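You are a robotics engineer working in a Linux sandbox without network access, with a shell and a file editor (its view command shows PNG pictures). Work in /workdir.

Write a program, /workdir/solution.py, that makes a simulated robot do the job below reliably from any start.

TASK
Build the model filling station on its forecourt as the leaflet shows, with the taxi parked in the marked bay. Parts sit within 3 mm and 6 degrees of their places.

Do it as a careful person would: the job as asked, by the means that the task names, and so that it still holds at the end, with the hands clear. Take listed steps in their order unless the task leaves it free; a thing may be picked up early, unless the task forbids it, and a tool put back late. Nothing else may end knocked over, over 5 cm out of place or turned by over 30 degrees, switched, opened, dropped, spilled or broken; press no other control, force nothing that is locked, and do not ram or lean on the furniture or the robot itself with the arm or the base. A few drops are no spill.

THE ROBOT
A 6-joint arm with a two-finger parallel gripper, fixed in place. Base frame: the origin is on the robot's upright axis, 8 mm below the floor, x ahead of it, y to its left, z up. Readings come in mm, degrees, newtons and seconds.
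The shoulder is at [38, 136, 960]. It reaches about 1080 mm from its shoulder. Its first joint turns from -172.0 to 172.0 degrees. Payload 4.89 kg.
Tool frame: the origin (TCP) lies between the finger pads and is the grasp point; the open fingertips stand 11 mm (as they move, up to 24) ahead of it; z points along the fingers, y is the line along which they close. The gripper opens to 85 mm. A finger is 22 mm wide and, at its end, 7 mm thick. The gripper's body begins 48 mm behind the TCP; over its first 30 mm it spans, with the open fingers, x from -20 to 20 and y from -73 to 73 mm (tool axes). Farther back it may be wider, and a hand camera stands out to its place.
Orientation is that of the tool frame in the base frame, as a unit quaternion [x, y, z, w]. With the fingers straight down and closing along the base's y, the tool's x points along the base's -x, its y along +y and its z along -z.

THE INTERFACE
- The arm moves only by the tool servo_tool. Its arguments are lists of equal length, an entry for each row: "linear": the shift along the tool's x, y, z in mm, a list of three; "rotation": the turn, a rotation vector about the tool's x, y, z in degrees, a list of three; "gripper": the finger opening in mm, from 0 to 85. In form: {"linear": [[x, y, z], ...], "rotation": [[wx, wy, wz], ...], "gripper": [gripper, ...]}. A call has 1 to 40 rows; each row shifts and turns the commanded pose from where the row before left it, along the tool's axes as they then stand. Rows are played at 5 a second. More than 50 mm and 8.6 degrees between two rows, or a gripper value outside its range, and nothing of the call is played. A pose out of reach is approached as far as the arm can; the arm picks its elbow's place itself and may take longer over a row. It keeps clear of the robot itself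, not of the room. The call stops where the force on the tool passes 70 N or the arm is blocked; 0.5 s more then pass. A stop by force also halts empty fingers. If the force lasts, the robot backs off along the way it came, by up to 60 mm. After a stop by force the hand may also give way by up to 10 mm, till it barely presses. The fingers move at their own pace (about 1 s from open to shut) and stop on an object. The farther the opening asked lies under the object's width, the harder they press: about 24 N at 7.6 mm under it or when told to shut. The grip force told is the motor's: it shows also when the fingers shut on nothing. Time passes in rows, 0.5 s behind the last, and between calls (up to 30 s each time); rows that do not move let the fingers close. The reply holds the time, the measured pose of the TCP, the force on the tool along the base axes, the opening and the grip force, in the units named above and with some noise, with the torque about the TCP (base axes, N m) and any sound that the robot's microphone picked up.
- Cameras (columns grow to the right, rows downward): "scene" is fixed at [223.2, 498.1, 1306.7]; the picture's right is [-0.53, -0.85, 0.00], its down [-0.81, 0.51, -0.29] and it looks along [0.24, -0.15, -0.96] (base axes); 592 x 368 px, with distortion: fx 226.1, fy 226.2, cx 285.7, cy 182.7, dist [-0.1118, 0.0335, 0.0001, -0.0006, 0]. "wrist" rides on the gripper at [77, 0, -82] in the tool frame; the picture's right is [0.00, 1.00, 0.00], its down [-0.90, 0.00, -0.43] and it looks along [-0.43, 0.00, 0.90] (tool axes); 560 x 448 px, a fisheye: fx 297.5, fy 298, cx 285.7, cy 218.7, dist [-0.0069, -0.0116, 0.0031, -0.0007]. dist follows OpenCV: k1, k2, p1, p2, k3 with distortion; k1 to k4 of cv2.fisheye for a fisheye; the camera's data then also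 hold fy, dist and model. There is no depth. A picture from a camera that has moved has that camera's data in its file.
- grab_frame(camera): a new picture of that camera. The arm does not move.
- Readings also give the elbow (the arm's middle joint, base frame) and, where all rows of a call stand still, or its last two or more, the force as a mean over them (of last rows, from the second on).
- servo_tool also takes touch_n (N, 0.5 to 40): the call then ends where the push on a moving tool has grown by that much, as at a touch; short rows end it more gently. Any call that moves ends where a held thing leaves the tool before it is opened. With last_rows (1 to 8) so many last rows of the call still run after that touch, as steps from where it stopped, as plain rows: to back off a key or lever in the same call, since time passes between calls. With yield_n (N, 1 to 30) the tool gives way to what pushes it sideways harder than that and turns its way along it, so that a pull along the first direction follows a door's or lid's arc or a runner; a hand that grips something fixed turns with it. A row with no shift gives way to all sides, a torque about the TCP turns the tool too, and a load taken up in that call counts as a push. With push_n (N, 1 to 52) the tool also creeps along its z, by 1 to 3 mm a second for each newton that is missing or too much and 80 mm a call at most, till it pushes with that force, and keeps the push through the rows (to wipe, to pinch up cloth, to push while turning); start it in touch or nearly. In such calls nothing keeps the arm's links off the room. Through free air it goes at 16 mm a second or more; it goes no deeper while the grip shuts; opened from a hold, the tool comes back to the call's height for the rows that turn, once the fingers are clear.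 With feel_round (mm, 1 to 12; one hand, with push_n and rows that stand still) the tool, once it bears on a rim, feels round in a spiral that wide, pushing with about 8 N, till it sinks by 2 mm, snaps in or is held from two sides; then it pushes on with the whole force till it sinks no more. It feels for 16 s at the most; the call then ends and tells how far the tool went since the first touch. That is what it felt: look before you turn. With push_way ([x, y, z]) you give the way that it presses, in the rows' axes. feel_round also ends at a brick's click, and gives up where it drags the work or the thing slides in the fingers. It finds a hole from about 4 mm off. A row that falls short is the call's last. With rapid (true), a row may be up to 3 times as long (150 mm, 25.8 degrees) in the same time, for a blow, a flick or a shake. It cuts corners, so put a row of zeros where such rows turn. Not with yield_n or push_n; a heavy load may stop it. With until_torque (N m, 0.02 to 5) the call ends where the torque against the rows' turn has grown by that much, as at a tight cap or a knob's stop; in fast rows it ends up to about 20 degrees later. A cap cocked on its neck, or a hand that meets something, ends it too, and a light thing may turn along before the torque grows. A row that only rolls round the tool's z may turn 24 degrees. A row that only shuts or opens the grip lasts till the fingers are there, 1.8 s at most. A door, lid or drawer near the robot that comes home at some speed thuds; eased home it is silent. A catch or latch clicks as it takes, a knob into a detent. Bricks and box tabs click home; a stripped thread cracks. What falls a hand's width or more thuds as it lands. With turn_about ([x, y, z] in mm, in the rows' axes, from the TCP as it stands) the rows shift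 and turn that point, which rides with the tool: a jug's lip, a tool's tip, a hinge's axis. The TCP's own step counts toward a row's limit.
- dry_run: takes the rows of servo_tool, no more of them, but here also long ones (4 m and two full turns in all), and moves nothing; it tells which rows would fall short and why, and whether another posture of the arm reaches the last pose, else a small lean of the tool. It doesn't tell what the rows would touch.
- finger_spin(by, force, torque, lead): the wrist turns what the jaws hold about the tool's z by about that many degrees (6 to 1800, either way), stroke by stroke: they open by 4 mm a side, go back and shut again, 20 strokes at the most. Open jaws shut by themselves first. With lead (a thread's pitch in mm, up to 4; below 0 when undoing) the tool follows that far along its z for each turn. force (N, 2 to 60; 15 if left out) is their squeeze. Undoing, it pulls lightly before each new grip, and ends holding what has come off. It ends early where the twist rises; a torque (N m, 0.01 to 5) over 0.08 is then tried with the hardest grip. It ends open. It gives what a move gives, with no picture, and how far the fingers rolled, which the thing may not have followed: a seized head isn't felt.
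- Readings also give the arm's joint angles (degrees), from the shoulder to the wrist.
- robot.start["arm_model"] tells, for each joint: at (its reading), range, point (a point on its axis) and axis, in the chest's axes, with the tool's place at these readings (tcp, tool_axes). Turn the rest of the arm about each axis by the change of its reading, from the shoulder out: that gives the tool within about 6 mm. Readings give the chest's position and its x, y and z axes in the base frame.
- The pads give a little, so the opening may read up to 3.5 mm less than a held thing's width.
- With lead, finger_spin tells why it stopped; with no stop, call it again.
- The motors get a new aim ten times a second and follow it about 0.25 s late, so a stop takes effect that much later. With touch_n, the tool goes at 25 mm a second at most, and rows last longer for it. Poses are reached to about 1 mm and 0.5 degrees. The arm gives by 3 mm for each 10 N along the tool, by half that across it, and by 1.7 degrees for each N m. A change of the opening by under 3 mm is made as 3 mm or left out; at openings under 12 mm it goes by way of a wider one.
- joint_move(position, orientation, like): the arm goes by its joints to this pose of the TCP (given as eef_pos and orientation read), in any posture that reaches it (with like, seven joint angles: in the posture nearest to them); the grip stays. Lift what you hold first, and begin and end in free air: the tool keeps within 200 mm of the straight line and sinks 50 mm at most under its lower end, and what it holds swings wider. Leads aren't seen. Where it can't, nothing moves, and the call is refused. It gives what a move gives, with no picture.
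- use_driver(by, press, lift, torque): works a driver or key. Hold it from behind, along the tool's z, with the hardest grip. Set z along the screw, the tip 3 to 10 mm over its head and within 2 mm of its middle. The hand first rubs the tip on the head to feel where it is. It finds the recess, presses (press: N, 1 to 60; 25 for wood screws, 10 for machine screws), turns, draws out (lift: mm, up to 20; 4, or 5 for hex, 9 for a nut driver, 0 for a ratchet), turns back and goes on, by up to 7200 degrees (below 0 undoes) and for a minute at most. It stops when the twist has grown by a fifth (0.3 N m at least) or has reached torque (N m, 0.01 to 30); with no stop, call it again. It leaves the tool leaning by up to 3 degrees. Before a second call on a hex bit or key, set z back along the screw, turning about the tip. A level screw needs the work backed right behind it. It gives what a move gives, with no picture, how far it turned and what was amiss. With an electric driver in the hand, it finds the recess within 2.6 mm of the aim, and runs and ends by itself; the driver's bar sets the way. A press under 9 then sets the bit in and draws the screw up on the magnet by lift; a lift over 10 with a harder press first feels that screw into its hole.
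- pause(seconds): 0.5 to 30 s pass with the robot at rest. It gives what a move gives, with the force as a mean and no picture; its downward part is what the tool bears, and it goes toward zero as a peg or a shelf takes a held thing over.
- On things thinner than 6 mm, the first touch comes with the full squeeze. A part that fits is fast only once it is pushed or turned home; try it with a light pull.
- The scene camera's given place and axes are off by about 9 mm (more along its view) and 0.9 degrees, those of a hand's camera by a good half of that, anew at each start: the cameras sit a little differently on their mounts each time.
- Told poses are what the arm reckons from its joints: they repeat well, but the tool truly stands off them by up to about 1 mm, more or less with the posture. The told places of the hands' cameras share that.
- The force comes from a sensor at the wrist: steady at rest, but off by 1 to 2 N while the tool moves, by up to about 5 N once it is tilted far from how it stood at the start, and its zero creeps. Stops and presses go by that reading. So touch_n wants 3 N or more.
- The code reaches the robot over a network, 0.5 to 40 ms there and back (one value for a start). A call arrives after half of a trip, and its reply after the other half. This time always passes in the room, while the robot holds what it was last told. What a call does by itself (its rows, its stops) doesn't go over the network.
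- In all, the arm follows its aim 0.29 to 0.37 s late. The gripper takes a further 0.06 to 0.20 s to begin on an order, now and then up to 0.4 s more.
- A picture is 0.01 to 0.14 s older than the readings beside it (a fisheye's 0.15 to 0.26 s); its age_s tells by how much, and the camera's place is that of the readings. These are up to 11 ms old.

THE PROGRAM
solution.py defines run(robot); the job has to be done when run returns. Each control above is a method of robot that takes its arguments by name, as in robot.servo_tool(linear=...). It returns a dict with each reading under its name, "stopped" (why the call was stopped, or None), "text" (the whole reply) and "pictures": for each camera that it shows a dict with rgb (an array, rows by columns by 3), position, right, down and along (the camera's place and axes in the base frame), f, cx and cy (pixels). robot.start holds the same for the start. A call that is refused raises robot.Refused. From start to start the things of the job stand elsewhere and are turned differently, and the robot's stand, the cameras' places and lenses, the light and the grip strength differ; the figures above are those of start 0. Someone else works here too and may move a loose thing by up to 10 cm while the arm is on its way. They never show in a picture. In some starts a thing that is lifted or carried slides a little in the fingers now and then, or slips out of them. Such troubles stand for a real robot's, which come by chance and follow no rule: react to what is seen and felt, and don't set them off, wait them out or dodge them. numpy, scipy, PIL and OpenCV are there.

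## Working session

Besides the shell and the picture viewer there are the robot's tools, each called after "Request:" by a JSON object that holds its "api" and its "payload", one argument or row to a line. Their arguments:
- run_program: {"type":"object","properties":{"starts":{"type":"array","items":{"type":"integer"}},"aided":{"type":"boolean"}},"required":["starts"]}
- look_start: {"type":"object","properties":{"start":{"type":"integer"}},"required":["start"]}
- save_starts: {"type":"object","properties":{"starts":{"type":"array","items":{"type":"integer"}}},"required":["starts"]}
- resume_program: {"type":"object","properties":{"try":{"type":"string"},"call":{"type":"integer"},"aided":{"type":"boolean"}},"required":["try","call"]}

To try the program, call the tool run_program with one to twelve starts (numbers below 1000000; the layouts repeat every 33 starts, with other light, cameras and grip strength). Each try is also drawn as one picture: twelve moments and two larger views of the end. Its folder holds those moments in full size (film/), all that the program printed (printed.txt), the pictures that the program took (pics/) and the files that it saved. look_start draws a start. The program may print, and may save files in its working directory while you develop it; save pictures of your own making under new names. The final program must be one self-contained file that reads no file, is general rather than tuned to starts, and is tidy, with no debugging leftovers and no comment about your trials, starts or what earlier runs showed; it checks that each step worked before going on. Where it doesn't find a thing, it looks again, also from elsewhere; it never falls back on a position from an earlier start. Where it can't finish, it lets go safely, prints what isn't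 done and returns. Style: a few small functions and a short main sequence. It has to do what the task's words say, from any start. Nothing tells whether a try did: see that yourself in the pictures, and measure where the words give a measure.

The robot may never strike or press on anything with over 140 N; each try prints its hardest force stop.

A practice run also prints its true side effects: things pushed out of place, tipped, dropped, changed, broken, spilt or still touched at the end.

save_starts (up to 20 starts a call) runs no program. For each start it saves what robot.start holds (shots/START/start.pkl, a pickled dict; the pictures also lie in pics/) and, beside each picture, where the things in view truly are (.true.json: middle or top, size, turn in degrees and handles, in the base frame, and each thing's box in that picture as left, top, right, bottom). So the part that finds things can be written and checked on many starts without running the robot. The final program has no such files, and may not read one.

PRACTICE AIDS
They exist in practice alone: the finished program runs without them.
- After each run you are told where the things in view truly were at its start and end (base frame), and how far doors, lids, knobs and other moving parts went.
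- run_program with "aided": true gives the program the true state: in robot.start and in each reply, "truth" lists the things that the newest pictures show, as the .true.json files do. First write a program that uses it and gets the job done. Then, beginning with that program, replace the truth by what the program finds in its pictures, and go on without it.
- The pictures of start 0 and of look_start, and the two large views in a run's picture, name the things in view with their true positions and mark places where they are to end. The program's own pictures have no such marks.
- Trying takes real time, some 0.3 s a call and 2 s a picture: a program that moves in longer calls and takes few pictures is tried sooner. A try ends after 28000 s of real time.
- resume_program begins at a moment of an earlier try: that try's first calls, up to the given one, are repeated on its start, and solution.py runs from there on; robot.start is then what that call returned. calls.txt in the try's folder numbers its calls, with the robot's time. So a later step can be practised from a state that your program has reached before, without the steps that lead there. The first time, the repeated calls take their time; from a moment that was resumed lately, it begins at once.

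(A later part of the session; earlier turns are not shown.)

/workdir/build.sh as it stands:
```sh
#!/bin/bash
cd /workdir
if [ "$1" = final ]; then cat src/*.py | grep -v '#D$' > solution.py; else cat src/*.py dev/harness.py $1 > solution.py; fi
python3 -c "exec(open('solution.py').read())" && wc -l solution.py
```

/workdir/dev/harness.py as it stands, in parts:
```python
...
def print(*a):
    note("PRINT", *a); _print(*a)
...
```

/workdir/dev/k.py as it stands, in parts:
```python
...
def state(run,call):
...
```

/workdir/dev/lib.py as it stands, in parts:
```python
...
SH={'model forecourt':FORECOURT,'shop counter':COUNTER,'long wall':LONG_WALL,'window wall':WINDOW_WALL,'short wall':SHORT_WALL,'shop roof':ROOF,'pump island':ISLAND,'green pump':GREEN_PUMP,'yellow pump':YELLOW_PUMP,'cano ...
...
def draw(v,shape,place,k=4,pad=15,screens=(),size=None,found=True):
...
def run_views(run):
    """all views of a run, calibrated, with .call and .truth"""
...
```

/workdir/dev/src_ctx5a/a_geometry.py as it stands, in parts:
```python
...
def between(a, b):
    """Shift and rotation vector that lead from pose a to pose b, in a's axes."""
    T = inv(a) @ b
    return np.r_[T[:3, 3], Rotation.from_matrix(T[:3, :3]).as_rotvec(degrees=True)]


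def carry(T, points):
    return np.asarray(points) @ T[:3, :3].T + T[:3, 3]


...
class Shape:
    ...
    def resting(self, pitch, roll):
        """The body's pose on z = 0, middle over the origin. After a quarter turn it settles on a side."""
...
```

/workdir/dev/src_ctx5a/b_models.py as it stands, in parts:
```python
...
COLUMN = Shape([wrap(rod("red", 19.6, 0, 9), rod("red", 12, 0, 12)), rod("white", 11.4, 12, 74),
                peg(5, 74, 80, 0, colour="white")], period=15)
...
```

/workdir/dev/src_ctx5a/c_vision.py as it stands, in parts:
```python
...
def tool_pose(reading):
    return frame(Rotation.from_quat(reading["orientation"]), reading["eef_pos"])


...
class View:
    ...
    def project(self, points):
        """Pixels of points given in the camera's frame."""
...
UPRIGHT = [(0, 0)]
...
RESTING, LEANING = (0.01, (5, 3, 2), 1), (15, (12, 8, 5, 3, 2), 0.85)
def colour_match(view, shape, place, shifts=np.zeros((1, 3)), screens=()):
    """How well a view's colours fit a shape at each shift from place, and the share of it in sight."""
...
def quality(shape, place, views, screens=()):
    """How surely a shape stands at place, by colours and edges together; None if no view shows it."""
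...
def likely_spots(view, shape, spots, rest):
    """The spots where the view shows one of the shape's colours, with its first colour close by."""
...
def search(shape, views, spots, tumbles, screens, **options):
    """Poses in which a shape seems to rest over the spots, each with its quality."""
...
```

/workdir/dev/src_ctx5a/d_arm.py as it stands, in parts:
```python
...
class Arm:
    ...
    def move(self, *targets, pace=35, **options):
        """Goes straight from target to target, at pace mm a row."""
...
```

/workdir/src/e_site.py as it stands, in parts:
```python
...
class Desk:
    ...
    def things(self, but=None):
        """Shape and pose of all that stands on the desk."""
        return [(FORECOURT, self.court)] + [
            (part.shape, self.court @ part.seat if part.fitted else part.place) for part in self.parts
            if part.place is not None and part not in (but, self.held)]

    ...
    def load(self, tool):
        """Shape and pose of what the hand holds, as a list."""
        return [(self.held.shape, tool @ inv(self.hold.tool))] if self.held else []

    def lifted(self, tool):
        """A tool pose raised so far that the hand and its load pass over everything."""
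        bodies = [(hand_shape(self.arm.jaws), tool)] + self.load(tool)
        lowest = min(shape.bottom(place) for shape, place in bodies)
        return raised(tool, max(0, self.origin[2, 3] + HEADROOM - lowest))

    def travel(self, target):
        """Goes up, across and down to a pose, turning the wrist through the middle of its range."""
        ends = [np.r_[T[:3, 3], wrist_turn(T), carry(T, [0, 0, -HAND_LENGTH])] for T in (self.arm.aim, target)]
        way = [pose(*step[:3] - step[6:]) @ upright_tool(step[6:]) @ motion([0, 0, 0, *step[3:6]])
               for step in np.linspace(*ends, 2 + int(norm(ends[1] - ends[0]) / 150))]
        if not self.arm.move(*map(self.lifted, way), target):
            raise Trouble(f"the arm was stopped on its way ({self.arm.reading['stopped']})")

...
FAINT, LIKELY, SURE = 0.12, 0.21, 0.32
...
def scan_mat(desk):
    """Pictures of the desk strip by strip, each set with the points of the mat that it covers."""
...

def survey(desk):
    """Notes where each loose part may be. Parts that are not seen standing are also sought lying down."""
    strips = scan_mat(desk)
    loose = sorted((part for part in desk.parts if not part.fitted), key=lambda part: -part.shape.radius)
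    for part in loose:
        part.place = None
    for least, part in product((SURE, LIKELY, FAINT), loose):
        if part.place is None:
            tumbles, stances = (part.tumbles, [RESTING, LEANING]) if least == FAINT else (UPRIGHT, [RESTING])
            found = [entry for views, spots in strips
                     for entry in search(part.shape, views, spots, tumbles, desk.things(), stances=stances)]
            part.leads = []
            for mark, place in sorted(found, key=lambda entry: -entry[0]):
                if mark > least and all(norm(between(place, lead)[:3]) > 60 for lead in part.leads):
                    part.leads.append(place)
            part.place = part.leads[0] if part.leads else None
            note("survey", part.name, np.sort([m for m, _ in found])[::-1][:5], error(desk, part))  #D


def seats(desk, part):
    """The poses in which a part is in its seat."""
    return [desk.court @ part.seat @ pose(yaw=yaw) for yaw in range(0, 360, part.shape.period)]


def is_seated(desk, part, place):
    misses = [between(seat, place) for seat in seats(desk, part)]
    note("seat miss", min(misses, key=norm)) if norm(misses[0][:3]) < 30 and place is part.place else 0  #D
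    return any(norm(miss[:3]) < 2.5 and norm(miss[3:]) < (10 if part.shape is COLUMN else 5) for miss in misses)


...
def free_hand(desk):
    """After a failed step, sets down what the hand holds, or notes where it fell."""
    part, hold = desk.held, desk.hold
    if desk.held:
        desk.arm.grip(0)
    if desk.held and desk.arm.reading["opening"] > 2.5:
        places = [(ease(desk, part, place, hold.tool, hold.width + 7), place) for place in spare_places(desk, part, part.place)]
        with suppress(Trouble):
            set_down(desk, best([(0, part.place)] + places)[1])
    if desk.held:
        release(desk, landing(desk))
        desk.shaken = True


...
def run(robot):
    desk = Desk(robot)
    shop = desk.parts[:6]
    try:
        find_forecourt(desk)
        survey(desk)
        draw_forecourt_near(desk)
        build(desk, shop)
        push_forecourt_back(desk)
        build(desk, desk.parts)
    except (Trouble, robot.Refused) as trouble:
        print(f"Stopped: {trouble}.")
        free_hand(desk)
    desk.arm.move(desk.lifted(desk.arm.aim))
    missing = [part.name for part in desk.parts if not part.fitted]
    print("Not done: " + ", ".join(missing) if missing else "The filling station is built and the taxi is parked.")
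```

```bash
cd /workdir/dev && cat k.py && cat > q6.py <<'E'
from lib import *
run=sys.argv[1]; name=sys.argv[2]
V,c=run_views(run)
K=pickle.load(open(f'../runs/{run}/kept.pkl','rb'))[0]
mat=K[5]
P=[P for v in V[:16] for n,P,t in v.truth if n==name][0]
print('mat',(P[:2,3]@mat[:,:2].T+mat[:,2]).max(), 'gains',K[7])
ims=[]
for v in V[6:15]:
    m,share=colour_match(v,SH[name],P)
    if share>0.3:
        T=inv(v.camera)@P; px=v.project(carry(T,[[0,0,14],[0,0,36]])).round().astype(int)
        r,g,b=np.log(v.rgb[px[0,1],px[0,0]]*v.gains+20)
        print(v.call,m,share,quality(SH[name],P,[v]),norm(T[:3,3]),v.rgb[px[0,1],px[0,0]],np.array([r-g,(r+g)/2-b,(r+g+b)/3]), len(likely_spots(v,SH[name],P[None,:3,3],SH[name].resting(0,0))))
        ims.append(cv2.resize(draw(v,SH[name],P,size=400),(400,400)))
cv2.imwrite('m.png',np.hstack(ims))
E
python3 q6.py 023_start239 "green pump"; grep -h "survey green" ../runs/02[3]*/notes.txt ../runs/017*/notes.txt | cut -c1-60 | paste - - -
```

```text
from lib import *
class R: pass
def state(run,call):
    V,_=run_views(run); K=pickle.load(open(f'../runs/{run}/kept.pkl','rb')); st,L=load_run(run)
    r=R(); r.start=st; d=Desk(r)
    call,name,middle,d.court,d.origin,d.mat,mount,gains,ps=next(k for k in K if k[0]>=call)
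    views=[v for v in V if v.call<=call][-2:]
    for v in views: v.mount,v.gains=mount,gains
    for p,(pl,f) in zip(d.parts,ps): p.place,p.fitted=pl,f
    p=next(p for p in d.parts if p.name==name)
    T=[t for t in L[views[-1].call-1][2]['truth'] if SH.get(t['name']) is p.shape]
    return d,p,views,middle,min(T,key=lambda t:norm(middle-t['centre'])) if T else None
def note(*a): pass
mat -87.0260929644013 gains [0.97 1.04 0.99]
21 [0.54] 1.0000000000000002 0.23630766087638597 271.4053018940778 [67.24 75.46 95.01] [-0.15 -0.22  4.59] 1
24 [0.43] 0.9999999999999998 0.21889675539103948 263.6117102355714 [104.99 143.29 115.45] [-0.33  0.06  4.95] 1
30 [0.7] 1.0000000000000002 0.3991556450061459 369.60851126860973 [ 50.56 100.85  84.22] [-0.59 -0.11  4.57] 1
33 [0.64] 0.9999999999999998 0.2752314621603607 422.2506730533676 [37.6  84.93 74.19] [-0.65 -0.18  4.42] 1
[48] survey green pump [0.37 0.37 0.26 0.06 0.05] err[-1.2 0	[48] survey green pump [0.29 0.25 0.04 0.04 0.04] None	[48] survey green pump [0.29 0.25 0.04 0.04 0.04] err[-0.3 0
[45] survey green pump [0.36 0.09 0.07 0.06 0.04] err[ 0. -0	[48] survey green pump [0.31 0.31 0.08 0.07 0.05] None	[48] survey green pump [0.31 0.31 0.08 0.07 0.05] err[ 0.1 -
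[45] survey green pump [0.35 0.34 0.05 0.05 0.04] err[0.8 0.	[45] survey green pump [0.31 0.09 0.08 0.08 0.04] None	[45] survey green pump [0.31 0.09 0.08 0.08 0.04] err[-0.1 -
[45] survey green pump [0.39 0.38 0.07 0.05 0.05] err[0.4 0.	[45] survey green pump [0.09 0.08 0.06 0.06 0.05] None	[45] survey green pump [0.09 0.08 0.06 0.06 0.05] None
[45] survey green pump [0.16 0.16 0.11 0.09 0.08] err[ 528.1	[357] survey green pump [0.24 0.09 0.07 0.05 0.05] None	[357] survey green pump [0.09 0.07 0.05 0.05 0.05] None
[357] survey green pump [0.21 0.14 0.14 0.13 0.12] err[436.4	[408] survey green pump [0.33 0.33 0.05 0.05 0.05] err[0.5 0	[45] survey green pump [0.45 0.45 0.06 0.06 0.06] err[0.3 0.
[45] survey green pump [0.39 0.05 0.05 0.04 0.04] err[ 0.8 -	[48] survey green pump [0.4 0.4 0.23 0.12 0.07] err[-0.3 0.1	[48] survey green pump [0.37 0.37 0.26 0.06 0.04] err[-0.1 0
[45] survey green pump [0.34 0.33 0.07 0.05 0.05] err[-0.3 0	[48] survey green pump [0.39 0.37 0.1 0.08 0.05] err[ 0.7 0.	[48] survey green pump [0.4 0.39 0.23 0.09 0.06] err[ 0.7 -0
[48] survey green pump [0.32 0.23 0.12 0.07 0.05] err[-0.1 -	[48] survey green pump [0.31 0.12 0.11 0.1 0.07] None	[48] survey green pump [0.31 0.12 0.11 0.1 0.07] err[-2. -0.
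[48] survey green pump [0.34 0.3 0.07 0.06 0.06] err[-0.6 -0	[45] survey green pump [0.35 0.34 0.23 0.08 0.07] err[ 1.6 -	[45] survey green pump [0.33 0.33 0.32 0.23 0.07] err[ 1.4 -
[45] survey green pump [0.35 0.26 0.09 0.07 0.06] err[-0.1 -	[45] survey green pump [0.36 0.36 0.2 0.1 0.06] err[-0. 1.4 	[45] survey green pump [0.4 0.4 0.07 0.06 0.05] err[0.2 0.2 
[48] survey green pump [0.35 0.1 0.1 0.05 0.05] err[ 0.2 -0.		
```

View /workdir/dev/m.png

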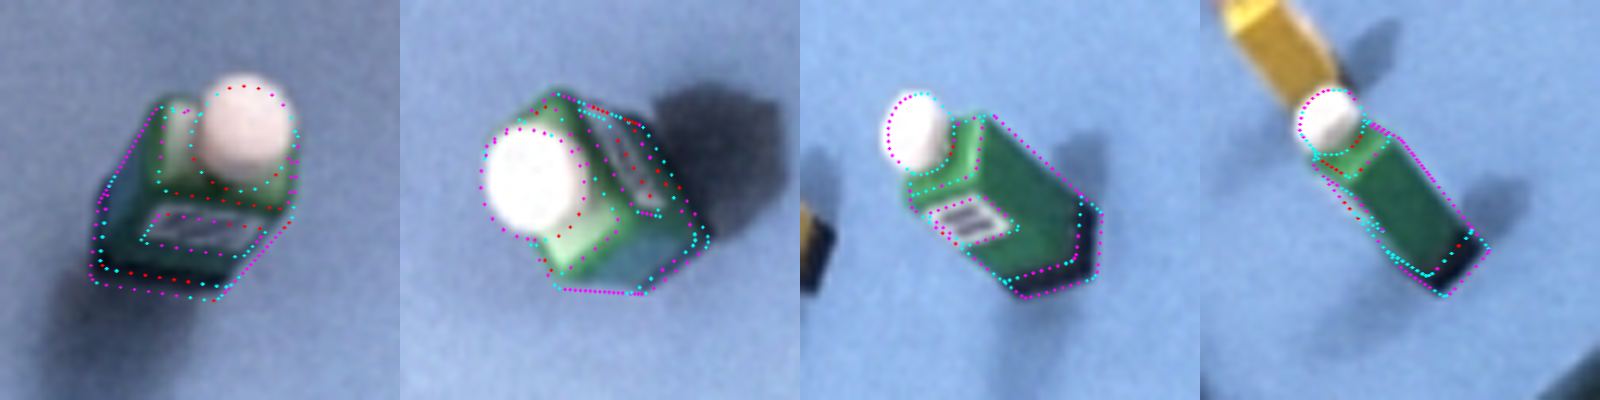

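```bash
cd /workdir && python3 - <<'E'
f='src/e_site.py'; s=open(f).read()
def rep(a,b):
    global s
    assert s.count(a)==1,(s.count(a),a)
    s=s.replace(a,b)
a=s.index('def survey'); b=s.index('def seats')
s=s[:a]+'''def distinct(found, least):
    """The poses that were found with more than the least quality, best first and each spot only once."""
    leads = []
    for mark, place in sorted(found, key=lambda entry: -entry[0]):
        if mark > least and all(norm(between(place, lead)[:3]) > 60 for lead in leads):
            leads.append(place)
    return leads


def survey(desk):
    """Notes where each loose part may be. One that is not plain to see is sought in all pictures, then lying down too."""
    strips = scan_mat(desk)
    whole = [([view for views, _ in strips for view in views], np.vstack([spots for _, spots in strips]))]
    loose = sorted((part for part in desk.parts if not part.fitted), key=lambda part: -part.shape.radius)
    for part in loose:
        part.place = None
    for least, part in product((SURE, LIKELY, FAINT), loose):
        if part.place is None:
            tumbles, stances = (part.tumbles, [RESTING, LEANING]) if least == FAINT else (UPRIGHT, [RESTING])
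            found = [entry for views, spots in (strips if least == SURE else whole)
                     for entry in search(part.shape, views, spots, tumbles, desk.things(), stances=stances)]
            part.leads = distinct(found, least)
            part.place = part.leads[0] if part.leads else None
            note("survey", part.name, np.sort([m for m, _ in found])[::-1][:5], error(desk, part))  #D


'''+s[b:]
rep('''    return any(norm(miss[:3]) < 2.5 and norm(miss[3:]) < (10 if part.shape is COLUMN else 5) for miss in misses)''',
'''    turn = 10 if part.shape is COLUMN else 5
    return any(norm(miss[:2]) < 2.2 and abs(miss[2]) < 3 and norm(miss[3:]) < turn for miss in misses)''')
open(f,'w').write(s)
E
cd dev; cat > q7.py <<'E'
from k import *
import lib
for arg in sys.argv[1:]:
    run,call=arg.split(':'); call=int(call)
    d,p,_,_,_=state(run,call); V,_=run_views(run); V=[v for v in V if v.call<=call][-9:]
    if call<60: d.court=d.origin
    it=iter(V); d.look=lambda *a:next(it)
    TR=[(n,P) for v in V for n,P,t in v.truth]
    def error(desk,part):
        return None if part.place is None else round(min([norm(P[:2,3]-part.place[:2,3]) for n,P in TR if SH[n] is part.shape],default=-1),1),len(part.leads)
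    seen=set()
    def note(_,name,m,e):
        if name in seen or e[0] is None or e[0]>5: print('  ',name,m,e,round(time.time()-t))
        seen.add(name)
    lib.error,lib.note=error,note
    t=time.time(); print(arg); survey(d); print('   took',round(time.time()-t))
E
(python3 q7.py 023_start239:45 023_start211:48 > a.txt &  python3 q7.py 023_start239:357 023_start213:48 023_start237:45 > b.txt; wait); cat a.txt b.txt
```

```text
023_start239:45
   green pump [0.09 0.09 0.06 0.06 0.05] (None, 0) 97
   green pump [0.28 0.28 0.12 0.08 0.05] (np.float64(0.7), 1) 120
   took 120
023_start211:48
   green pump [0.3  0.25 0.04 0.04 0.03] (None, 0) 103
   green pump [0.3  0.29 0.29 0.29 0.03] (np.float64(0.5), 1) 129
   took 129
023_start239:357
   green pump [0.23 0.1  0.08 0.05 0.05] (None, 0) 46
   green pump [0.3  0.3  0.1  0.1  0.05] (np.float64(0.8), 1) 64
   took 64
023_start213:48
   pole sign [0.28 0.17 0.14 0.12 0.11] (None, 0) 72
   green pump [0.3  0.3  0.08 0.07 0.05] (None, 0) 94
   pole sign [0.29 0.12 0.11 0.1  0.07] (np.float64(1.4), 1) 115
   green pump [0.28 0.28 0.27 0.27 0.06] (np.float64(0.3), 1) 125
   took 125
023_start237:45
   green pump [0.32 0.11 0.09 0.08 0.08] (None, 0) 105
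   green pump [0.33 0.33 0.19 0.09 0.09] (np.float64(0.8), 1) 123
   took 123
```

```bash
cd /workdir && python3 - <<'E'
f='src/e_site.py'; s=open(f).read()
def rep(a,b):
    global s
    assert s.count(a)==1,(s.count(a),a)
    s=s.replace(a,b)
rep('''    desk.arm.move(desk.lifted(desk.arm.aim))
''','''    with suppress(Trouble):
        desk.travel(tool_pose(robot.start))
''')
open(f,'w').write(s)
E
python3 - <<'E'
import pickle,glob
for f in sorted(glob.glob('/workdir/shots/*/start.pkl'))[:16]:
    s=pickle.load(open(f,'rb')); print(s['eef_pos'],s['orientation'],end=' | ')
E
./build.sh
```

```text
[409.7, 193.4, 1037.6] [-0.001, 1.0, 0.0, 0.0] | [348.8, 276.5, 1033.1] [0.0, 1.0, 0.0, -0.001] | [331.5, 347.9, 1087.9] [0.0, 1.0, 0.0, 0.0] | [63.2, 581.4, 1007.0] [-0.001, 1.0, 0.0, 0.001] | [409.1, 254.8, 1056.5] [0.0, 1.0, 0.0, 0.0] | [342.6, 491.5, 1016.8] [0.0, 1.0, -0.001, -0.002] | [231.7, 582.1, 1076.3] [0.001, 1.0, 0.0, 0.0] | [594.7, 65.9, 1000.2] [0.0, 1.0, 0.0, 0.0] | [419.9, 215.2, 998.7] [0.0, 1.0, 0.0, 0.0] | [554.4, 83.9, 1003.2] [0.0, 1.0, 0.0, 0.0] | [333.4, 434.8, 1014.5] [-0.001, 1.0, 0.0, -0.001] | [490.7, 287.9, 1042.7] [0.0, 1.0, 0.0, 0.0] | [176.7, 499.2, 1063.1] [0.0, 1.0, 0.0, 0.0] | [-16.9, 526.1, 1033.8] [-0.001, 1.0, -0.001, 0.0] | [195.2, 437.6, 1090.5] [0.001, 1.0, 0.001, 0.0] | [490.9, 254.6, 1030.2] [0.0, 1.0, 0.0, 0.0] | 1312 solution.py
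```

Request:
{"api": "run_program", "payload": {
  "starts": [264,265,266,268,269,273,277,278,272,275,301,302],
  "aided": true
}}

```text
start 264: the program ran to its end; ended at 935 s after 524 calls; force stops 0; side effects: none; picture: runs/024_start264/film.png
truly, at the start (base frame, mm): model forecourt middle [590.0, 554.0, 775.0], turned -43.0 degrees; shop counter middle [774.0, 175.0, 759.0], turned 165.0 degrees; long wall middle [739.0, 358.0, 775.0], turned -45.0 degrees; window wall middle [696.0, 316.0, 775.0], turned -45.0 degrees; short wall middle [618.0, 281.0, 775.0], turned -45.0 degrees; short wall middle [660.0, 238.0, 775.0], turned -45.0 degrees; shop roof middle [807.0, 246.0, 759.0], turned -45.0 degrees; pump island middle [309.0, 643.0, 752.0], turned -49.0 degrees; green pump middle [263.0, 562.0, 769.0], turned -33.0 degrees; yellow pump middle [206.0, 619.0, 769.0], turned -53.0 degrees; canopy column middle [211.0, 736.0, 784.0], turned -45.0 degrees; canopy column middle [150.0, 676.0, 784.0], turned -45.0 degrees; forecourt canopy middle [366.0, 704.0, 757.0], turned -42.0 degrees; pole sign middle [439.0, 759.0, 787.0], turned 106.0 degrees; model taxi middle [676.0, 134.0, 761.0], turned -51.0 degrees; blue parts tray middle [274.0, 672.0, 747.0], turned -45.0 degrees
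truly, at the end (base frame, mm): model forecourt middle [590.0, 554.0, 775.0], turned -43.0 degrees; window wall middle [659.0, 513.0, 787.0], turned -43.0 degrees; short wall middle [644.0, 569.0, 787.0], turned -43.0 degrees; short wall middle [715.0, 504.0, 787.0], turned -43.0 degrees; shop roof middle [680.0, 537.0, 827.0], turned -43.0 degrees; pump island middle [521.0, 587.0, 764.0], turned -43.0 degrees; green pump middle [509.0, 599.0, 790.0], turned -43.0 degrees; yellow pump middle [534.0, 575.0, 790.0], turned -43.0 degrees; canopy column middle [559.0, 552.0, 805.0], turned -55.0 degrees; canopy column middle [484.0, 622.0, 805.0], turned -54.0 degrees; forecourt canopy middle [522.0, 587.0, 852.0], turned -43.0 degrees; pole sign middle [555.0, 678.0, 803.0], turned 137.0 degrees; model taxi middle [608.0, 464.0, 773.0], turned -43.0 degrees; blue parts tray middle [275.0, 673.0, 747.0], turned -45.0 degrees
The filling station is built and the taxi is parked.

start 265: the program ran to its end; ended at 1080 s after 608 calls; force stops 0; side effects: none; picture: runs/024_start265/film.png
truly, at the start (base frame, mm): model forecourt middle [549.0, 638.0, 784.0], turned -49.0 degrees; shop counter middle [625.0, 285.0, 768.0], turned 141.0 degrees; long wall middle [661.0, 426.0, 784.0], turned -49.0 degrees; window wall middle [615.0, 387.0, 784.0], turned -49.0 degrees; short wall middle [535.0, 357.0, 784.0], turned -49.0 degrees; short wall middle [574.0, 312.0, 784.0], turned -49.0 degrees; shop roof middle [721.0, 309.0, 768.0], turned -49.0 degrees; pump island middle [259.0, 746.0, 761.0], turned -53.0 degrees; green pump middle [207.0, 668.0, 778.0], turned -37.0 degrees; yellow pump middle [155.0, 729.0, 778.0], turned -57.0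 degrees; canopy column middle [167.0, 845.0, 793.0], turned -49.0 degrees; canopy column middle [103.0, 789.0, 793.0], turned -49.0 degrees; forecourt canopy middle [320.0, 802.0, 766.0], turned -46.0 degrees; pole sign middle [372.0, 969.0, 796.0], turned 62.0 degrees; model taxi middle [583.0, 207.0, 770.0], turned -55.0 degrees; blue parts tray middle [226.0, 777.0, 756.0], turned -49.0 degrees
truly, at the end (base frame, mm): model forecourt middle [531.0, 622.0, 784.0], turned -49.0 degrees; shop counter middle [621.0, 597.0, 780.0], turned 131.0 degrees; window wall middle [595.0, 573.0, 796.0], turned -49.0 degrees; short wall middle [650.0, 558.0, 796.0], turned -49.0 degrees; shop roof middle [619.0, 594.0, 836.0], turned -49.0 degrees; pump island middle [468.0, 661.0, 773.0], turned -49.0 degrees; green pump middle [456.0, 675.0, 799.0], turned -49.0 degrees; yellow pump middle [479.0, 648.0, 799.0], turned -49.0 degrees; canopy column middle [501.0, 623.0, 814.0], turned -56.0 degrees; canopy column middle [434.0, 700.0, 814.0], turned -61.0 degrees; forecourt canopy middle [468.0, 661.0, 861.0], turned -49.0 degrees; pole sign middle [511.0, 749.0, 812.0], turned 131.0 degrees; model taxi middle [539.0, 529.0, 782.0], turned -49.0 degrees; blue parts tray middle [226.0, 777.0, 756.0], turned -49.0 degrees
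roof: the arm was stopped on its way (stopped in row 5: the held thing left the tool; the commanded pose is now the measured one)
pole sign: the arm was stopped on its way (stopped in row 4: the held thing left the tool; the commanded pose is now the measured one)
The filling station is built and the taxi is parked.

start 266: the program ran to its end; ended at 971 s after 548 calls; force stops 0; side effects: none; picture: runs/024_start266/film.png
truly, at the start (base frame, mm): model forecourt middle [588.0, 614.0, 774.0], turned -43.0 degrees; shop counter middle [705.0, 250.0, 759.0], turned -32.0 degrees; long wall middle [739.0, 411.0, 774.0], turned -43.0 degrees; window wall middle [698.0, 368.0, 774.0], turned -43.0 degrees; short wall middle [621.0, 329.0, 774.0], turned -43.0 degrees; short wall middle [665.0, 288.0, 774.0], turned -43.0 degrees; shop roof middle [812.0, 302.0, 758.0], turned -43.0 degrees; pump island middle [304.0, 691.0, 751.0], turned -48.0 degrees; green pump middle [260.0, 609.0, 768.0], turned -32.0 degrees; yellow pump middle [202.0, 664.0, 768.0], turned -52.0 degrees; canopy column middle [204.0, 781.0, 783.0], turned -44.0 degrees; canopy column middle [145.0, 720.0, 783.0], turned -44.0 degrees; forecourt canopy middle [455.0, 826.0, 752.0], turned -40.0 degrees; pole sign middle [355.0, 883.0, 786.0], turned -163.0 degrees; model taxi middle [686.0, 185.0, 761.0], turned -49.0 degrees; blue parts tray middle [715.0, 283.0, 746.0], turned -43.0 degrees
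truly, at the end (base frame, mm): model forecourt middle [578.0, 602.0, 774.0], turned -43.0 degrees; shop counter middle [670.0, 586.0, 771.0], turned -43.0 degrees; window wall middle [647.0, 560.0, 786.0], turned -43.0 degrees; short wall middle [632.0, 617.0, 786.0], turned -43.0 degrees; short wall middle [702.0, 551.0, 786.0], turned -43.0 degrees; shop roof middle [668.0, 583.0, 826.0], turned -43.0 degrees; pump island middle [510.0, 635.0, 763.0], turned -43.0 degrees; green pump middle [498.0, 646.0, 789.0], turned -43.0 degrees; yellow pump middle [522.0, 623.0, 789.0], turned -43.0 degrees; canopy column middle [547.0, 600.0, 804.0], turned -56.0 degrees; canopy column middle [473.0, 670.0, 804.0], turned -48.0 degrees; forecourt canopy middle [510.0, 635.0, 851.0], turned -43.0 degrees; pole sign middle [544.0, 727.0, 802.0], turned 136.0 degrees; model taxi middle [596.0, 511.0, 773.0], turned -43.0 degrees
The filling station is built and the taxi is parked.

start 268: the program ran to its end; ended at 959 s after 526 calls; force stops 0; side effects: none; picture: runs/024_start268/film.png
truly, at the start (base frame, mm): model forecourt middle [638.0, 533.0, 766.0], turned -49.0 degrees; shop counter middle [709.0, 166.0, 750.0], turned 69.0 degrees; long wall middle [757.0, 311.0, 766.0], turned -52.0 degrees; window wall middle [709.0, 274.0, 766.0], turned -52.0 degrees; short wall middle [628.0, 248.0, 766.0], turned -52.0 degrees; short wall middle [665.0, 201.0, 766.0], turned -52.0 degrees; shop roof middle [797.0, 183.0, 750.0], turned -52.0 degrees; pump island middle [343.0, 644.0, 743.0], turned -48.0 degrees; green pump middle [298.0, 562.0, 760.0], turned -32.0 degrees; yellow pump middle [240.0, 618.0, 760.0], turned -52.0 degrees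; canopy column middle [243.0, 735.0, 775.0], turned -44.0 degrees; canopy column middle [183.0, 674.0, 775.0], turned -44.0 degrees; forecourt canopy middle [398.0, 705.0, 748.0], turned -41.0 degrees; pole sign middle [435.0, 772.0, 778.0], turned 52.0 degrees; model taxi middle [712.0, 96.0, 752.0], turned 34.0 degrees; blue parts tray middle [713.0, 188.0, 738.0], turned -52.0 degrees
truly, at the end (base frame, mm): model forecourt middle [638.0, 533.0, 766.0], turned -49.0 degrees; shop counter middle [728.0, 508.0, 762.0], turned 131.0 degrees; window wall middle [702.0, 486.0, 778.0], turned -49.0 degrees; short wall middle [694.0, 542.0, 778.0], turned -49.0 degrees; short wall middle [757.0, 469.0, 778.0], turned -49.0 degrees; shop roof middle [726.0, 505.0, 818.0], turned -49.0 degrees; pump island middle [574.0, 573.0, 755.0], turned -49.0 degrees; green pump middle [563.0, 586.0, 781.0], turned -49.0 degrees; yellow pump middle [585.0, 560.0, 781.0], turned -49.0 degrees; canopy column middle [607.0, 535.0, 796.0], turned -47.0 degrees; canopy column middle [541.0, 612.0, 796.0], turned -44.0 degrees; forecourt canopy middle [574.0, 573.0, 843.0], turned -49.0 degrees; pole sign middle [618.0, 661.0, 794.0], turned 131.0 degrees; model taxi middle [647.0, 442.0, 764.0], turned -49.0 degrees; blue parts tray middle [713.0, 188.0, 738.0], turned -52.0 degrees
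The filling station is built and the taxi is parked.

start 269: the program ran to its end; ended at 1131 s after 614 calls; force stops 0; side effects: none; picture: runs/024_start269/film.png
truly, at the start (base frame, mm): model forecourt middle [615.0, 545.0, 766.0], turned -47.0 degrees; shop counter middle [678.0, 198.0, 750.0], turned 35.0 degrees; long wall middle [741.0, 320.0, 766.0], turned -50.0 degrees; window wall middle [695.0, 282.0, 766.0], turned -50.0 degrees; short wall middle [614.0, 254.0, 766.0], turned -50.0 degrees; short wall middle [652.0, 208.0, 766.0], turned -50.0 degrees; shop roof middle [799.0, 203.0, 750.0], turned -50.0 degrees; pump island middle [312.0, 653.0, 743.0], turned -58.0 degrees; green pump middle [254.0, 579.0, 760.0], turned -42.0 degrees; yellow pump middle [207.0, 644.0, 760.0], turned -62.0 degrees; canopy column middle [228.0, 759.0, 775.0], turned -54.0 degrees; canopy column middle [160.0, 708.0, 775.0], turned -54.0 degrees; forecourt canopy middle [434.0, 879.0, 744.0], turned -78.0 degrees; pole sign middle [500.0, 752.0, 778.0], turned -73.0 degrees; model taxi middle [671.0, 97.0, 752.0], turned -114.0 degrees; blue parts tray middle [701.0, 196.0, 738.0], turned -50.0 degrees
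truly, at the end (base frame, mm): model forecourt middle [615.0, 545.0, 766.0], turned -47.0 degrees; shop counter middle [706.0, 524.0, 762.0], turned 133.0 degrees; long wall middle [726.0, 543.0, 778.0], turned -47.0 degrees; window wall middle [681.0, 500.0, 778.0], turned -47.0 degrees; short wall middle [671.0, 556.0, 778.0], turned -47.0 degrees; short wall middle [737.0, 486.0, 778.0], turned -47.0 degrees; shop roof middle [704.0, 521.0, 818.0], turned -47.0 degrees; pump island middle [550.0, 582.0, 755.0], turned -47.0 degrees; green pump middle [538.0, 595.0, 781.0], turned -47.0 degrees; yellow pump middle [562.0, 569.0, 781.0], turned -47.0 degrees; canopy column middle [585.0, 545.0, 796.0], turned -54.0 degrees; canopy column middle [515.0, 619.0, 796.0], turned -61.0 degrees; forecourt canopy middle [550.0, 582.0, 843.0], turned -47.0 degrees; pole sign middle [590.0, 671.0, 794.0], turned -46.0 degrees; model taxi middle [627.0, 453.0, 764.0], turned -47.0 degrees; blue parts tray middle [701.0, 196.0, 738.0], turned -50.0 degrees
The filling station is built and the taxi is parked.

start 273: the program ran to its end; ended at 1009 s after 569 calls; force stops 0; side effects: none; picture: runs/024_start273/film.png
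truly, at the start (base frame, mm): model forecourt middle [709.0, 471.0, 782.0], turned -44.0 degrees; shop counter middle [766.0, 14.0, 767.0], turned 166.0 degrees; long wall middle [841.0, 258.0, 782.0], turned -50.0 degrees; window wall middle [795.0, 219.0, 782.0], turned -50.0 degrees; short wall middle [714.0, 191.0, 782.0], turned -50.0 degrees; short wall middle [752.0, 145.0, 782.0], turned -50.0 degrees; shop roof middle [900.0, 140.0, 766.0], turned -50.0 degrees; pump island middle [410.0, 574.0, 759.0], turned -53.0 degrees; green pump middle [358.0, 496.0, 777.0], turned -37.0 degrees; yellow pump middle [306.0, 557.0, 777.0], turned -57.0 degrees; canopy column middle [318.0, 673.0, 791.0], turned -49.0 degrees; canopy column middle [253.0, 618.0, 791.0], turned -49.0 degrees; forecourt canopy middle [557.0, 705.0, 760.0], turned -32.0 degrees; pole sign middle [451.0, 657.0, 798.0], turned 150.0 degrees; model taxi middle [704.0, 86.0, 769.0], turned -51.0 degrees
truly, at the end (base frame, mm): model forecourt middle [694.0, 456.0, 782.0], turned -45.0 degrees; shop counter middle [786.0, 438.0, 779.0], turned 135.0 degrees; long wall middle [806.0, 457.0, 794.0], turned -45.0 degrees; window wall middle [762.0, 413.0, 794.0], turned -45.0 degrees; short wall middle [749.0, 469.0, 794.0], turned -45.0 degrees; shop roof middle [784.0, 435.0, 834.0], turned -45.0 degrees; pump island middle [628.0, 491.0, 771.0], turned -45.0 degrees; green pump middle [616.0, 503.0, 798.0], turned -45.0 degrees; yellow pump middle [640.0, 480.0, 798.0], turned -45.0 degrees; canopy column middle [664.0, 455.0, 812.0], turned -53.0 degrees; canopy column middle [592.0, 527.0, 812.0], turned -47.0 degrees; forecourt canopy middle [627.0, 492.0, 859.0], turned -45.0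 degrees; pole sign middle [664.0, 582.0, 810.0], turned 135.0 degrees; model taxi middle [709.0, 366.0, 781.0], turned -44.0 degrees
The filling station is built and the taxi is parked.

start 277: the program ran to its end; ended at 1032 s after 568 calls; force stops 0; side effects: none; picture: runs/024_start277/film.png
truly, at the start (base frame, mm): model forecourt middle [575.0, 652.0, 782.0], turned -44.0 degrees; shop counter middle [725.0, 293.0, 767.0], turned -111.0 degrees; long wall middle [716.0, 454.0, 782.0], turned -45.0 degrees; window wall middle [673.0, 412.0, 782.0], turned -45.0 degrees; short wall middle [596.0, 377.0, 782.0], turned -45.0 degrees; short wall middle [638.0, 334.0, 782.0], turned -45.0 degrees; shop roof middle [785.0, 342.0, 766.0], turned -45.0 degrees; pump island middle [285.0, 738.0, 759.0], turned -49.0 degrees; green pump middle [239.0, 657.0, 776.0], turned -33.0 degrees; yellow pump middle [182.0, 713.0, 776.0], turned -53.0 degrees; canopy column middle [186.0, 830.0, 791.0], turned -45.0 degrees; canopy column middle [126.0, 770.0, 791.0], turned -45.0 degrees; forecourt canopy middle [389.0, 970.0, 760.0], turned 136.0 degrees; pole sign middle [261.0, 935.0, 798.0], turned -134.0 degrees; model taxi middle [654.0, 230.0, 769.0], turned -51.0 degrees; blue parts tray middle [250.0, 766.0, 754.0], turned -45.0 degrees
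truly, at the end (base frame, mm): model forecourt middle [546.0, 623.0, 782.0], turned -45.0 degrees; shop counter middle [638.0, 604.0, 779.0], turned -45.0 degrees; window wall middle [614.0, 580.0, 794.0], turned -45.0 degrees; short wall middle [670.0, 568.0, 794.0], turned -45.0 degrees; shop roof middle [636.0, 602.0, 834.0], turned -45.0 degrees; pump island middle [479.0, 658.0, 771.0], turned -45.0 degrees; green pump middle [467.0, 670.0, 797.0], turned -45.0 degrees; yellow pump middle [491.0, 646.0, 797.0], turned -45.0 degrees; canopy column middle [443.0, 694.0, 812.0], turned -42.0 degrees; canopy column middle [515.0, 622.0, 812.0], turned -57.0 degrees; forecourt canopy middle [480.0, 658.0, 859.0], turned 135.0 degrees; pole sign middle [515.0, 748.0, 810.0], turned -44.0 degrees; model taxi middle [562.0, 531.0, 781.0], turned -45.0 degrees; blue parts tray middle [250.0, 766.0, 754.0], turned -45.0 degrees
The filling station is built and the taxi is parked.

start 278: the program ran to its end; ended at 1038 s after 578 calls; force stops 0; side effects: none; picture: runs/024_start278/film.png
truly, at the start (base frame, mm): model forecourt middle [656.0, 652.0, 766.0], turned -44.0 degrees; shop counter middle [684.0, 189.0, 747.0], turned 109.0 degrees; long wall middle [644.0, 355.0, 766.0], turned 46.0 degrees; window wall middle [687.0, 313.0, 766.0], turned 46.0 degrees; short wall middle [724.0, 236.0, 766.0], turned 46.0 degrees; short wall middle [765.0, 279.0, 766.0], turned 46.0 degrees; shop roof middle [755.0, 426.0, 750.0], turned 46.0 degrees; pump island middle [362.0, 729.0, 743.0], turned -48.0 degrees; green pump middle [317.0, 647.0, 761.0], turned -32.0 degrees; yellow pump middle [260.0, 703.0, 761.0], turned -52.0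 degrees; canopy column middle [261.0, 820.0, 775.0], turned -44.0 degrees; canopy column middle [202.0, 759.0, 775.0], turned -44.0 degrees; forecourt canopy middle [417.0, 791.0, 748.0], turned -41.0 degrees; pole sign middle [420.0, 918.0, 778.0], turned -10.0 degrees; model taxi middle [869.0, 297.0, 753.0], turned 40.0 degrees; blue parts tray middle [772.0, 328.0, 738.0], turned 46.0 degrees
truly, at the end (base frame, mm): model forecourt middle [633.0, 627.0, 766.0], turned -45.0 degrees; shop counter middle [725.0, 609.0, 763.0], turned 135.0 degrees; window wall middle [700.0, 584.0, 778.0], turned -45.0 degrees; short wall middle [688.0, 640.0, 778.0], turned 135.0 degrees; shop roof middle [722.0, 607.0, 818.0], turned -45.0 degrees; pump island middle [566.0, 662.0, 755.0], turned -45.0 degrees; green pump middle [555.0, 674.0, 782.0], turned -45.0 degrees; yellow pump middle [578.0, 650.0, 782.0], turned -45.0 degrees; canopy column middle [603.0, 627.0, 796.0], turned -54.0 degrees; canopy column middle [530.0, 698.0, 796.0], turned -51.0 degrees; forecourt canopy middle [566.0, 662.0, 843.0], turned -45.0 degrees; pole sign middle [603.0, 752.0, 794.0], turned -44.0 degrees; model taxi middle [649.0, 536.0, 765.0], turned -45.0 degrees; blue parts tray middle [772.0, 328.0, 738.0], turned 46.0 degrees
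taxi: the fingers missed it
The filling station is built and the taxi is parked.

start 272: the program ran to its end; ended at 991 s after 550 calls; force stops 0; side effects: none; picture: runs/024_start272/film.png
truly, at the start (base frame, mm): model forecourt middle [554.0, 690.0, 768.0], turned -43.0 degrees; shop counter middle [625.0, 330.0, 752.0], turned -47.0 degrees; long wall middle [723.0, 508.0, 768.0], turned -41.0 degrees; window wall middle [683.0, 463.0, 768.0], turned -41.0 degrees; short wall middle [608.0, 423.0, 768.0], turned -41.0 degrees; short wall middle [653.0, 383.0, 768.0], turned -41.0 degrees; shop roof middle [799.0, 401.0, 752.0], turned -41.0 degrees; pump island middle [250.0, 765.0, 745.0], turned -44.0 degrees; green pump middle [210.0, 680.0, 762.0], turned -28.0 degrees; yellow pump middle [149.0, 732.0, 762.0], turned -48.0 degrees; canopy column middle [144.0, 849.0, 777.0], turned -40.0 degrees; canopy column middle [88.0, 784.0, 777.0], turned -40.0 degrees; forecourt canopy middle [301.0, 830.0, 750.0], turned -37.0 degrees; pole sign middle [284.0, 943.0, 780.0], turned -96.0 degrees; model taxi middle [706.0, 258.0, 754.0], turned -135.0 degrees; blue parts tray middle [703.0, 379.0, 740.0], turned -41.0 degrees
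truly, at the end (base frame, mm): model forecourt middle [532.0, 664.0, 768.0], turned -43.0 degrees; shop counter middle [624.0, 649.0, 764.0], turned -43.0 degrees; window wall middle [600.0, 623.0, 780.0], turned -44.0 degrees; short wall middle [656.0, 613.0, 780.0], turned -44.0 degrees; shop roof middle [622.0, 646.0, 820.0], turned -44.0 degrees; pump island middle [465.0, 697.0, 757.0], turned -43.0 degrees; green pump middle [452.0, 709.0, 783.0], turned -44.0 degrees; yellow pump middle [477.0, 686.0, 783.0], turned -43.0 degrees; canopy column middle [502.0, 662.0, 798.0], turned -45.0 degrees; canopy column middle [428.0, 733.0, 798.0], turned -48.0 degrees; forecourt canopy middle [465.0, 698.0, 845.0], turned -43.0 degrees; pole sign middle [499.0, 789.0, 796.0], turned -43.0 degrees; model taxi middle [548.0, 574.0, 766.0], turned -43.0 degrees; blue parts tray middle [703.0, 379.0, 740.0], turned -41.0 degrees
The filling station is built and the taxi is parked.

start 275: the program ran to its end; ended at 1060 s after 580 calls; force stops 0; side effects: none; picture: runs/024_start275/film.png
truly, at the start (base frame, mm): model forecourt middle [738.0, 589.0, 775.0], turned -50.0 degrees; shop counter middle [875.0, 170.0, 759.0], turned 84.0 degrees; long wall middle [871.0, 377.0, 775.0], turned -50.0 degrees; window wall middle [826.0, 338.0, 775.0], turned -50.0 degrees; short wall middle [745.0, 309.0, 775.0], turned -50.0 degrees; short wall middle [784.0, 263.0, 775.0], turned -50.0 degrees; shop roof middle [931.0, 260.0, 759.0], turned -50.0 degrees; pump island middle [456.0, 689.0, 752.0], turned -52.0 degrees; green pump middle [405.0, 611.0, 769.0], turned -36.0 degrees; yellow pump middle [352.0, 670.0, 769.0], turned -56.0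 degrees; canopy column middle [362.0, 787.0, 784.0], turned -48.0 degrees; canopy column middle [299.0, 730.0, 784.0], turned -48.0 degrees; forecourt canopy middle [583.0, 902.0, 753.0], turned 119.0 degrees; pole sign middle [617.0, 774.0, 787.0], turned 100.0 degrees; model taxi middle [741.0, 190.0, 761.0], turned -44.0 degrees; blue parts tray middle [422.0, 719.0, 747.0], turned -48.0 degrees
truly, at the end (base frame, mm): model forecourt middle [712.0, 566.0, 775.0], turned -50.0 degrees; shop counter middle [802.0, 539.0, 771.0], turned 130.0 degrees; window wall middle [775.0, 517.0, 787.0], turned -51.0 degrees; short wall middle [769.0, 574.0, 787.0], turned -51.0 degrees; short wall middle [829.0, 500.0, 787.0], turned -50.0 degrees; shop roof middle [798.0, 536.0, 827.0], turned -51.0 degrees; pump island middle [649.0, 608.0, 764.0], turned -51.0 degrees; green pump middle [639.0, 621.0, 790.0], turned -51.0 degrees; yellow pump middle [660.0, 594.0, 790.0], turned -51.0 degrees; canopy column middle [681.0, 568.0, 805.0], turned -60.0 degrees; forecourt canopy middle [649.0, 608.0, 852.0], turned 129.0 degrees; pole sign middle [695.0, 694.0, 803.0], turned 129.0 degrees; model taxi middle [719.0, 474.0, 773.0], turned -50.0 degrees; blue parts tray middle [422.0, 719.0, 747.0], turned -48.0 degrees
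taxi: the fingers met something
The filling station is built and the taxi is parked.

start 301: the program ran to its end; ended at 1536 s after 852 calls; force stops 0; side effects: none; picture: runs/024_start301/film.png
truly, at the start (base frame, mm): model forecourt middle [638.0, 533.0, 773.0], turned -49.0 degrees; shop counter middle [709.0, 165.0, 758.0], turned 69.0 degrees; long wall middle [757.0, 310.0, 773.0], turned -52.0 degrees; window wall middle [710.0, 274.0, 773.0], turned -52.0 degrees; short wall middle [628.0, 248.0, 773.0], turned -52.0 degrees; short wall middle [665.0, 201.0, 773.0], turned -52.0 degrees; shop roof middle [797.0, 182.0, 757.0], turned -52.0 degrees; pump island middle [343.0, 644.0, 750.0], turned -48.0 degrees; green pump middle [298.0, 562.0, 768.0], turned -32.0 degrees; yellow pump middle [241.0, 618.0, 768.0], turned -52.0 degrees; canopy column middle [243.0, 735.0, 782.0], turned -44.0 degrees; canopy column middle [183.0, 674.0, 782.0], turned -44.0 degrees; forecourt canopy middle [399.0, 705.0, 755.0], turned -41.0 degrees; pole sign middle [435.0, 771.0, 785.0], turned 52.0 degrees; model taxi middle [712.0, 95.0, 760.0], turned 34.0 degrees; blue parts tray middle [713.0, 188.0, 745.0], turned -52.0 degrees
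truly, at the end (base frame, mm): model forecourt middle [638.0, 533.0, 773.0], turned -49.0 degrees; shop counter middle [728.0, 508.0, 770.0], turned 131.0 degrees; window wall middle [702.0, 485.0, 785.0], turned -49.0 degrees; short wall middle [694.0, 542.0, 785.0], turned -49.0 degrees; short wall middle [757.0, 469.0, 785.0], turned -49.0 degrees; shop roof middle [727.0, 505.0, 825.0], turned -49.0 degrees; pump island middle [574.0, 573.0, 762.0], turned -49.0 degrees; green pump middle [563.0, 586.0, 789.0], turned -49.0 degrees; yellow pump middle [586.0, 560.0, 789.0], turned -49.0 degrees; canopy column middle [541.0, 611.0, 803.0], turned -39.0 degrees; canopy column middle [608.0, 534.0, 803.0], turned -62.0 degrees; forecourt canopy middle [574.0, 573.0, 850.0], turned -49.0 degrees; pole sign middle [618.0, 661.0, 801.0], turned 132.0 degrees; model taxi middle [646.0, 441.0, 772.0], turned -49.0 degrees; blue parts tray middle [714.0, 187.0, 745.0], turned -52.0 degrees
left short wall: the arm was stopped on its way (stopped in row 15: the held thing left the tool; the commanded pose is now the measured one)
left short wall: it seems to have been moved
left short wall: the arm was stopped on its way (stopped in row 5: the held thing left the tool; the commanded pose is now the measured one)
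right column: the arm was stopped on its way (stopped in row 19: the held thing left the tool; the commanded pose is now the measured one)
canopy: the arm was stopped on its way (stopped in row 9: the held thing left the tool; the commanded pose is now the measured one)
The filling station is built and the taxi is parked.

start 302: the program ran to its end; ended at 1060 s after 578 calls; force stops 0; side effects: none; picture: runs/024_start302/film.png
truly, at the start (base frame, mm): model forecourt middle [615.0, 544.0, 774.0], turned -47.0 degrees; shop counter middle [678.0, 197.0, 759.0], turned 35.0 degrees; long wall middle [741.0, 320.0, 774.0], turned -50.0 degrees; window wall middle [695.0, 282.0, 774.0], turned -50.0 degrees; short wall middle [614.0, 254.0, 774.0], turned -50.0 degrees; short wall middle [652.0, 208.0, 774.0], turned -50.0 degrees; shop roof middle [800.0, 202.0, 758.0], turned -50.0 degrees; pump island middle [313.0, 652.0, 751.0], turned -58.0 degrees; green pump middle [255.0, 579.0, 768.0], turned -42.0 degrees; yellow pump middle [207.0, 644.0, 768.0], turned -62.0 degrees; canopy column middle [229.0, 758.0, 783.0], turned -54.0 degrees; canopy column middle [160.0, 708.0, 783.0], turned -54.0 degrees; forecourt canopy middle [435.0, 879.0, 752.0], turned -78.0 degrees; pole sign middle [500.0, 752.0, 786.0], turned -73.0 degrees; model taxi middle [671.0, 97.0, 761.0], turned -114.0 degrees; blue parts tray middle [282.0, 686.0, 746.0], turned -54.0 degrees
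truly, at the end (base frame, mm): model forecourt middle [615.0, 544.0, 774.0], turned -47.0 degrees; shop counter middle [706.0, 523.0, 771.0], turned -47.0 degrees; window wall middle [681.0, 499.0, 786.0], turned -47.0 degrees; short wall middle [671.0, 556.0, 786.0], turned -47.0 degrees; short wall middle [737.0, 486.0, 786.0], turned -47.0 degrees; shop roof middle [704.0, 520.0, 826.0], turned -47.0 degrees; pump island middle [550.0, 582.0, 763.0], turned -46.0 degrees; green pump middle [538.0, 594.0, 789.0], turned -47.0 degrees; yellow pump middle [562.0, 569.0, 789.0], turned -47.0 degrees; canopy column middle [585.0, 545.0, 804.0], turned -65.0 degrees; canopy column middle [515.0, 619.0, 804.0], turned -54.0 degrees; forecourt canopy middle [550.0, 582.0, 851.0], turned -46.0 degrees; pole sign middle [589.0, 671.0, 802.0], turned -46.0 degrees; model taxi middle [627.0, 453.0, 773.0], turned -46.0 degrees; blue parts tray middle [282.0, 686.0, 746.0], turned -54.0 degrees
The filling station is built and the taxi is parked.
```

```bash
cd /workdir/dev && python3 end.py "024*" | cut -c1-120; grep -B6 -A10 "fingers missed" ../runs/024_start278/notes.txt | grep -v "searched\|court \[\|settled" | cut -c1-130; for f in ../runs/02[34]*/notes.txt; do n=$(grep -c "probe" $f); if [ $n -gt 17 ]; then echo $f $n; fi; done; grep -h "gripped" ../runs/0[12][347]*/notes.txt | awk '$3>32 && $3<39.8 || $3>40.3 && $3<50{printf "%s ",$3}'
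```

```text
024_start264 14 court moved 0 max 1.3 {} review ['0.45', '0.43', '0.53', '0.54', '0.67', '0.43']
024_start265 14 court moved 24 max 1.3 {} review ['0.42', '0.32', '0.57', '0.49', '0.64', '0.48']
024_start266 14 court moved 16 max 1.3 {} review ['0.46', '0.29', '0.51', '0.47', '0.58', '0.42']
024_start268 14 court moved 0 max 1.2 {} review ['0.43', '0.34', '0.54', '0.39', '0.66', '0.45']
024_start269 14 court moved 0 max 1.4 {} review ['0.44', '0.35', '0.57', '0.51', '0.59', '0.44']
024_start272 14 court moved 34 max 2.1 {} review ['0.47', '0.39', '0.54', '0.46', '0.62', '0.44']
024_start273 14 court moved 21 max 1.2 {} review ['0.42', '0.33', '0.58', '0.52', '0.62', '0.46']
024_start275 14 court moved 35 max 1.6 {} review ['0.42', '0.3', '0.51', '0.45', '0.66', '0.4']
024_start277 14 court moved 41 max 1.6 {} review ['0.51', '0.36', '0.54', '0.57', '0.58', '0.46']
024_start278 14 court moved 34 max 1.2 {} review ['0.47', '0.4', '0.55', '0.51', '0.66', '0.42']
024_start301 14 court moved 0 max 1.7 {} review ['0.44', '0.34', '0.55', '0.56', '0.62', '0.46']
024_start302 14 court moved 0 max 1.7 {} review ['0.46', '0.36', '0.5', '0.47', '0.66', '0.48']
[495] inspect taxi [0.5] err[-0.7 -0.2 1.7] -0.1 mytilt 0 tilt 0
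[495] plan True 38 [ -0. 0. -28.68] [ 0. -0. 77.21]
[498] last look 0.57 err[-0.8 -0.1 1.4] -0.2 mytilt 0 tilt 0
[502] gripped 0.00 27.00 [-1.1, -0.3, 0.2] [ 0.48 0.18 0.27 -0.25 0.03 0.08]
[504] PRINT taxi: the fingers missed it
[510] inspect taxi [0.42] err[-0.5 -0.1 0.8] -0.1 mytilt 0 tilt 0
[516] inspect taxi [0.46] err[-0.8 -0.1 1.1] -0.3 mytilt 0 tilt 0
[516] plan True 38 [ -0. 0. -32.22] [ 0. -0. 77.21]
[519] last look 0.55 err[-0.9 -0.1 0.8] -0.4 mytilt 0 tilt 0
[522] gripped 40.00 33.40 [-1.3, 0.1, 0.2] [ 0.25 0.43 0.76 0. -0. -0.04]
../runs/023_start210/notes.txt 19
../runs/023_start211/notes.txt 18
../runs/023_start234/notes.txt 28
../runs/023_start241/notes.txt 21
../runs/024_start269/notes.txt 29
../runs/024_start273/notes.txt 18
../runs/024_start302/notes.txt 20
40.40 33.70 40.40 40.50 34.00 33.50 33.60 33.60 38.40 33.70 40.50 33.60 40.50 33.60 33.60 33.40 33.60 33.50 33.60 38.00 33.70 33.80 33.40 33.60 40.50 33.60 38.00 33.70 40.60 
```

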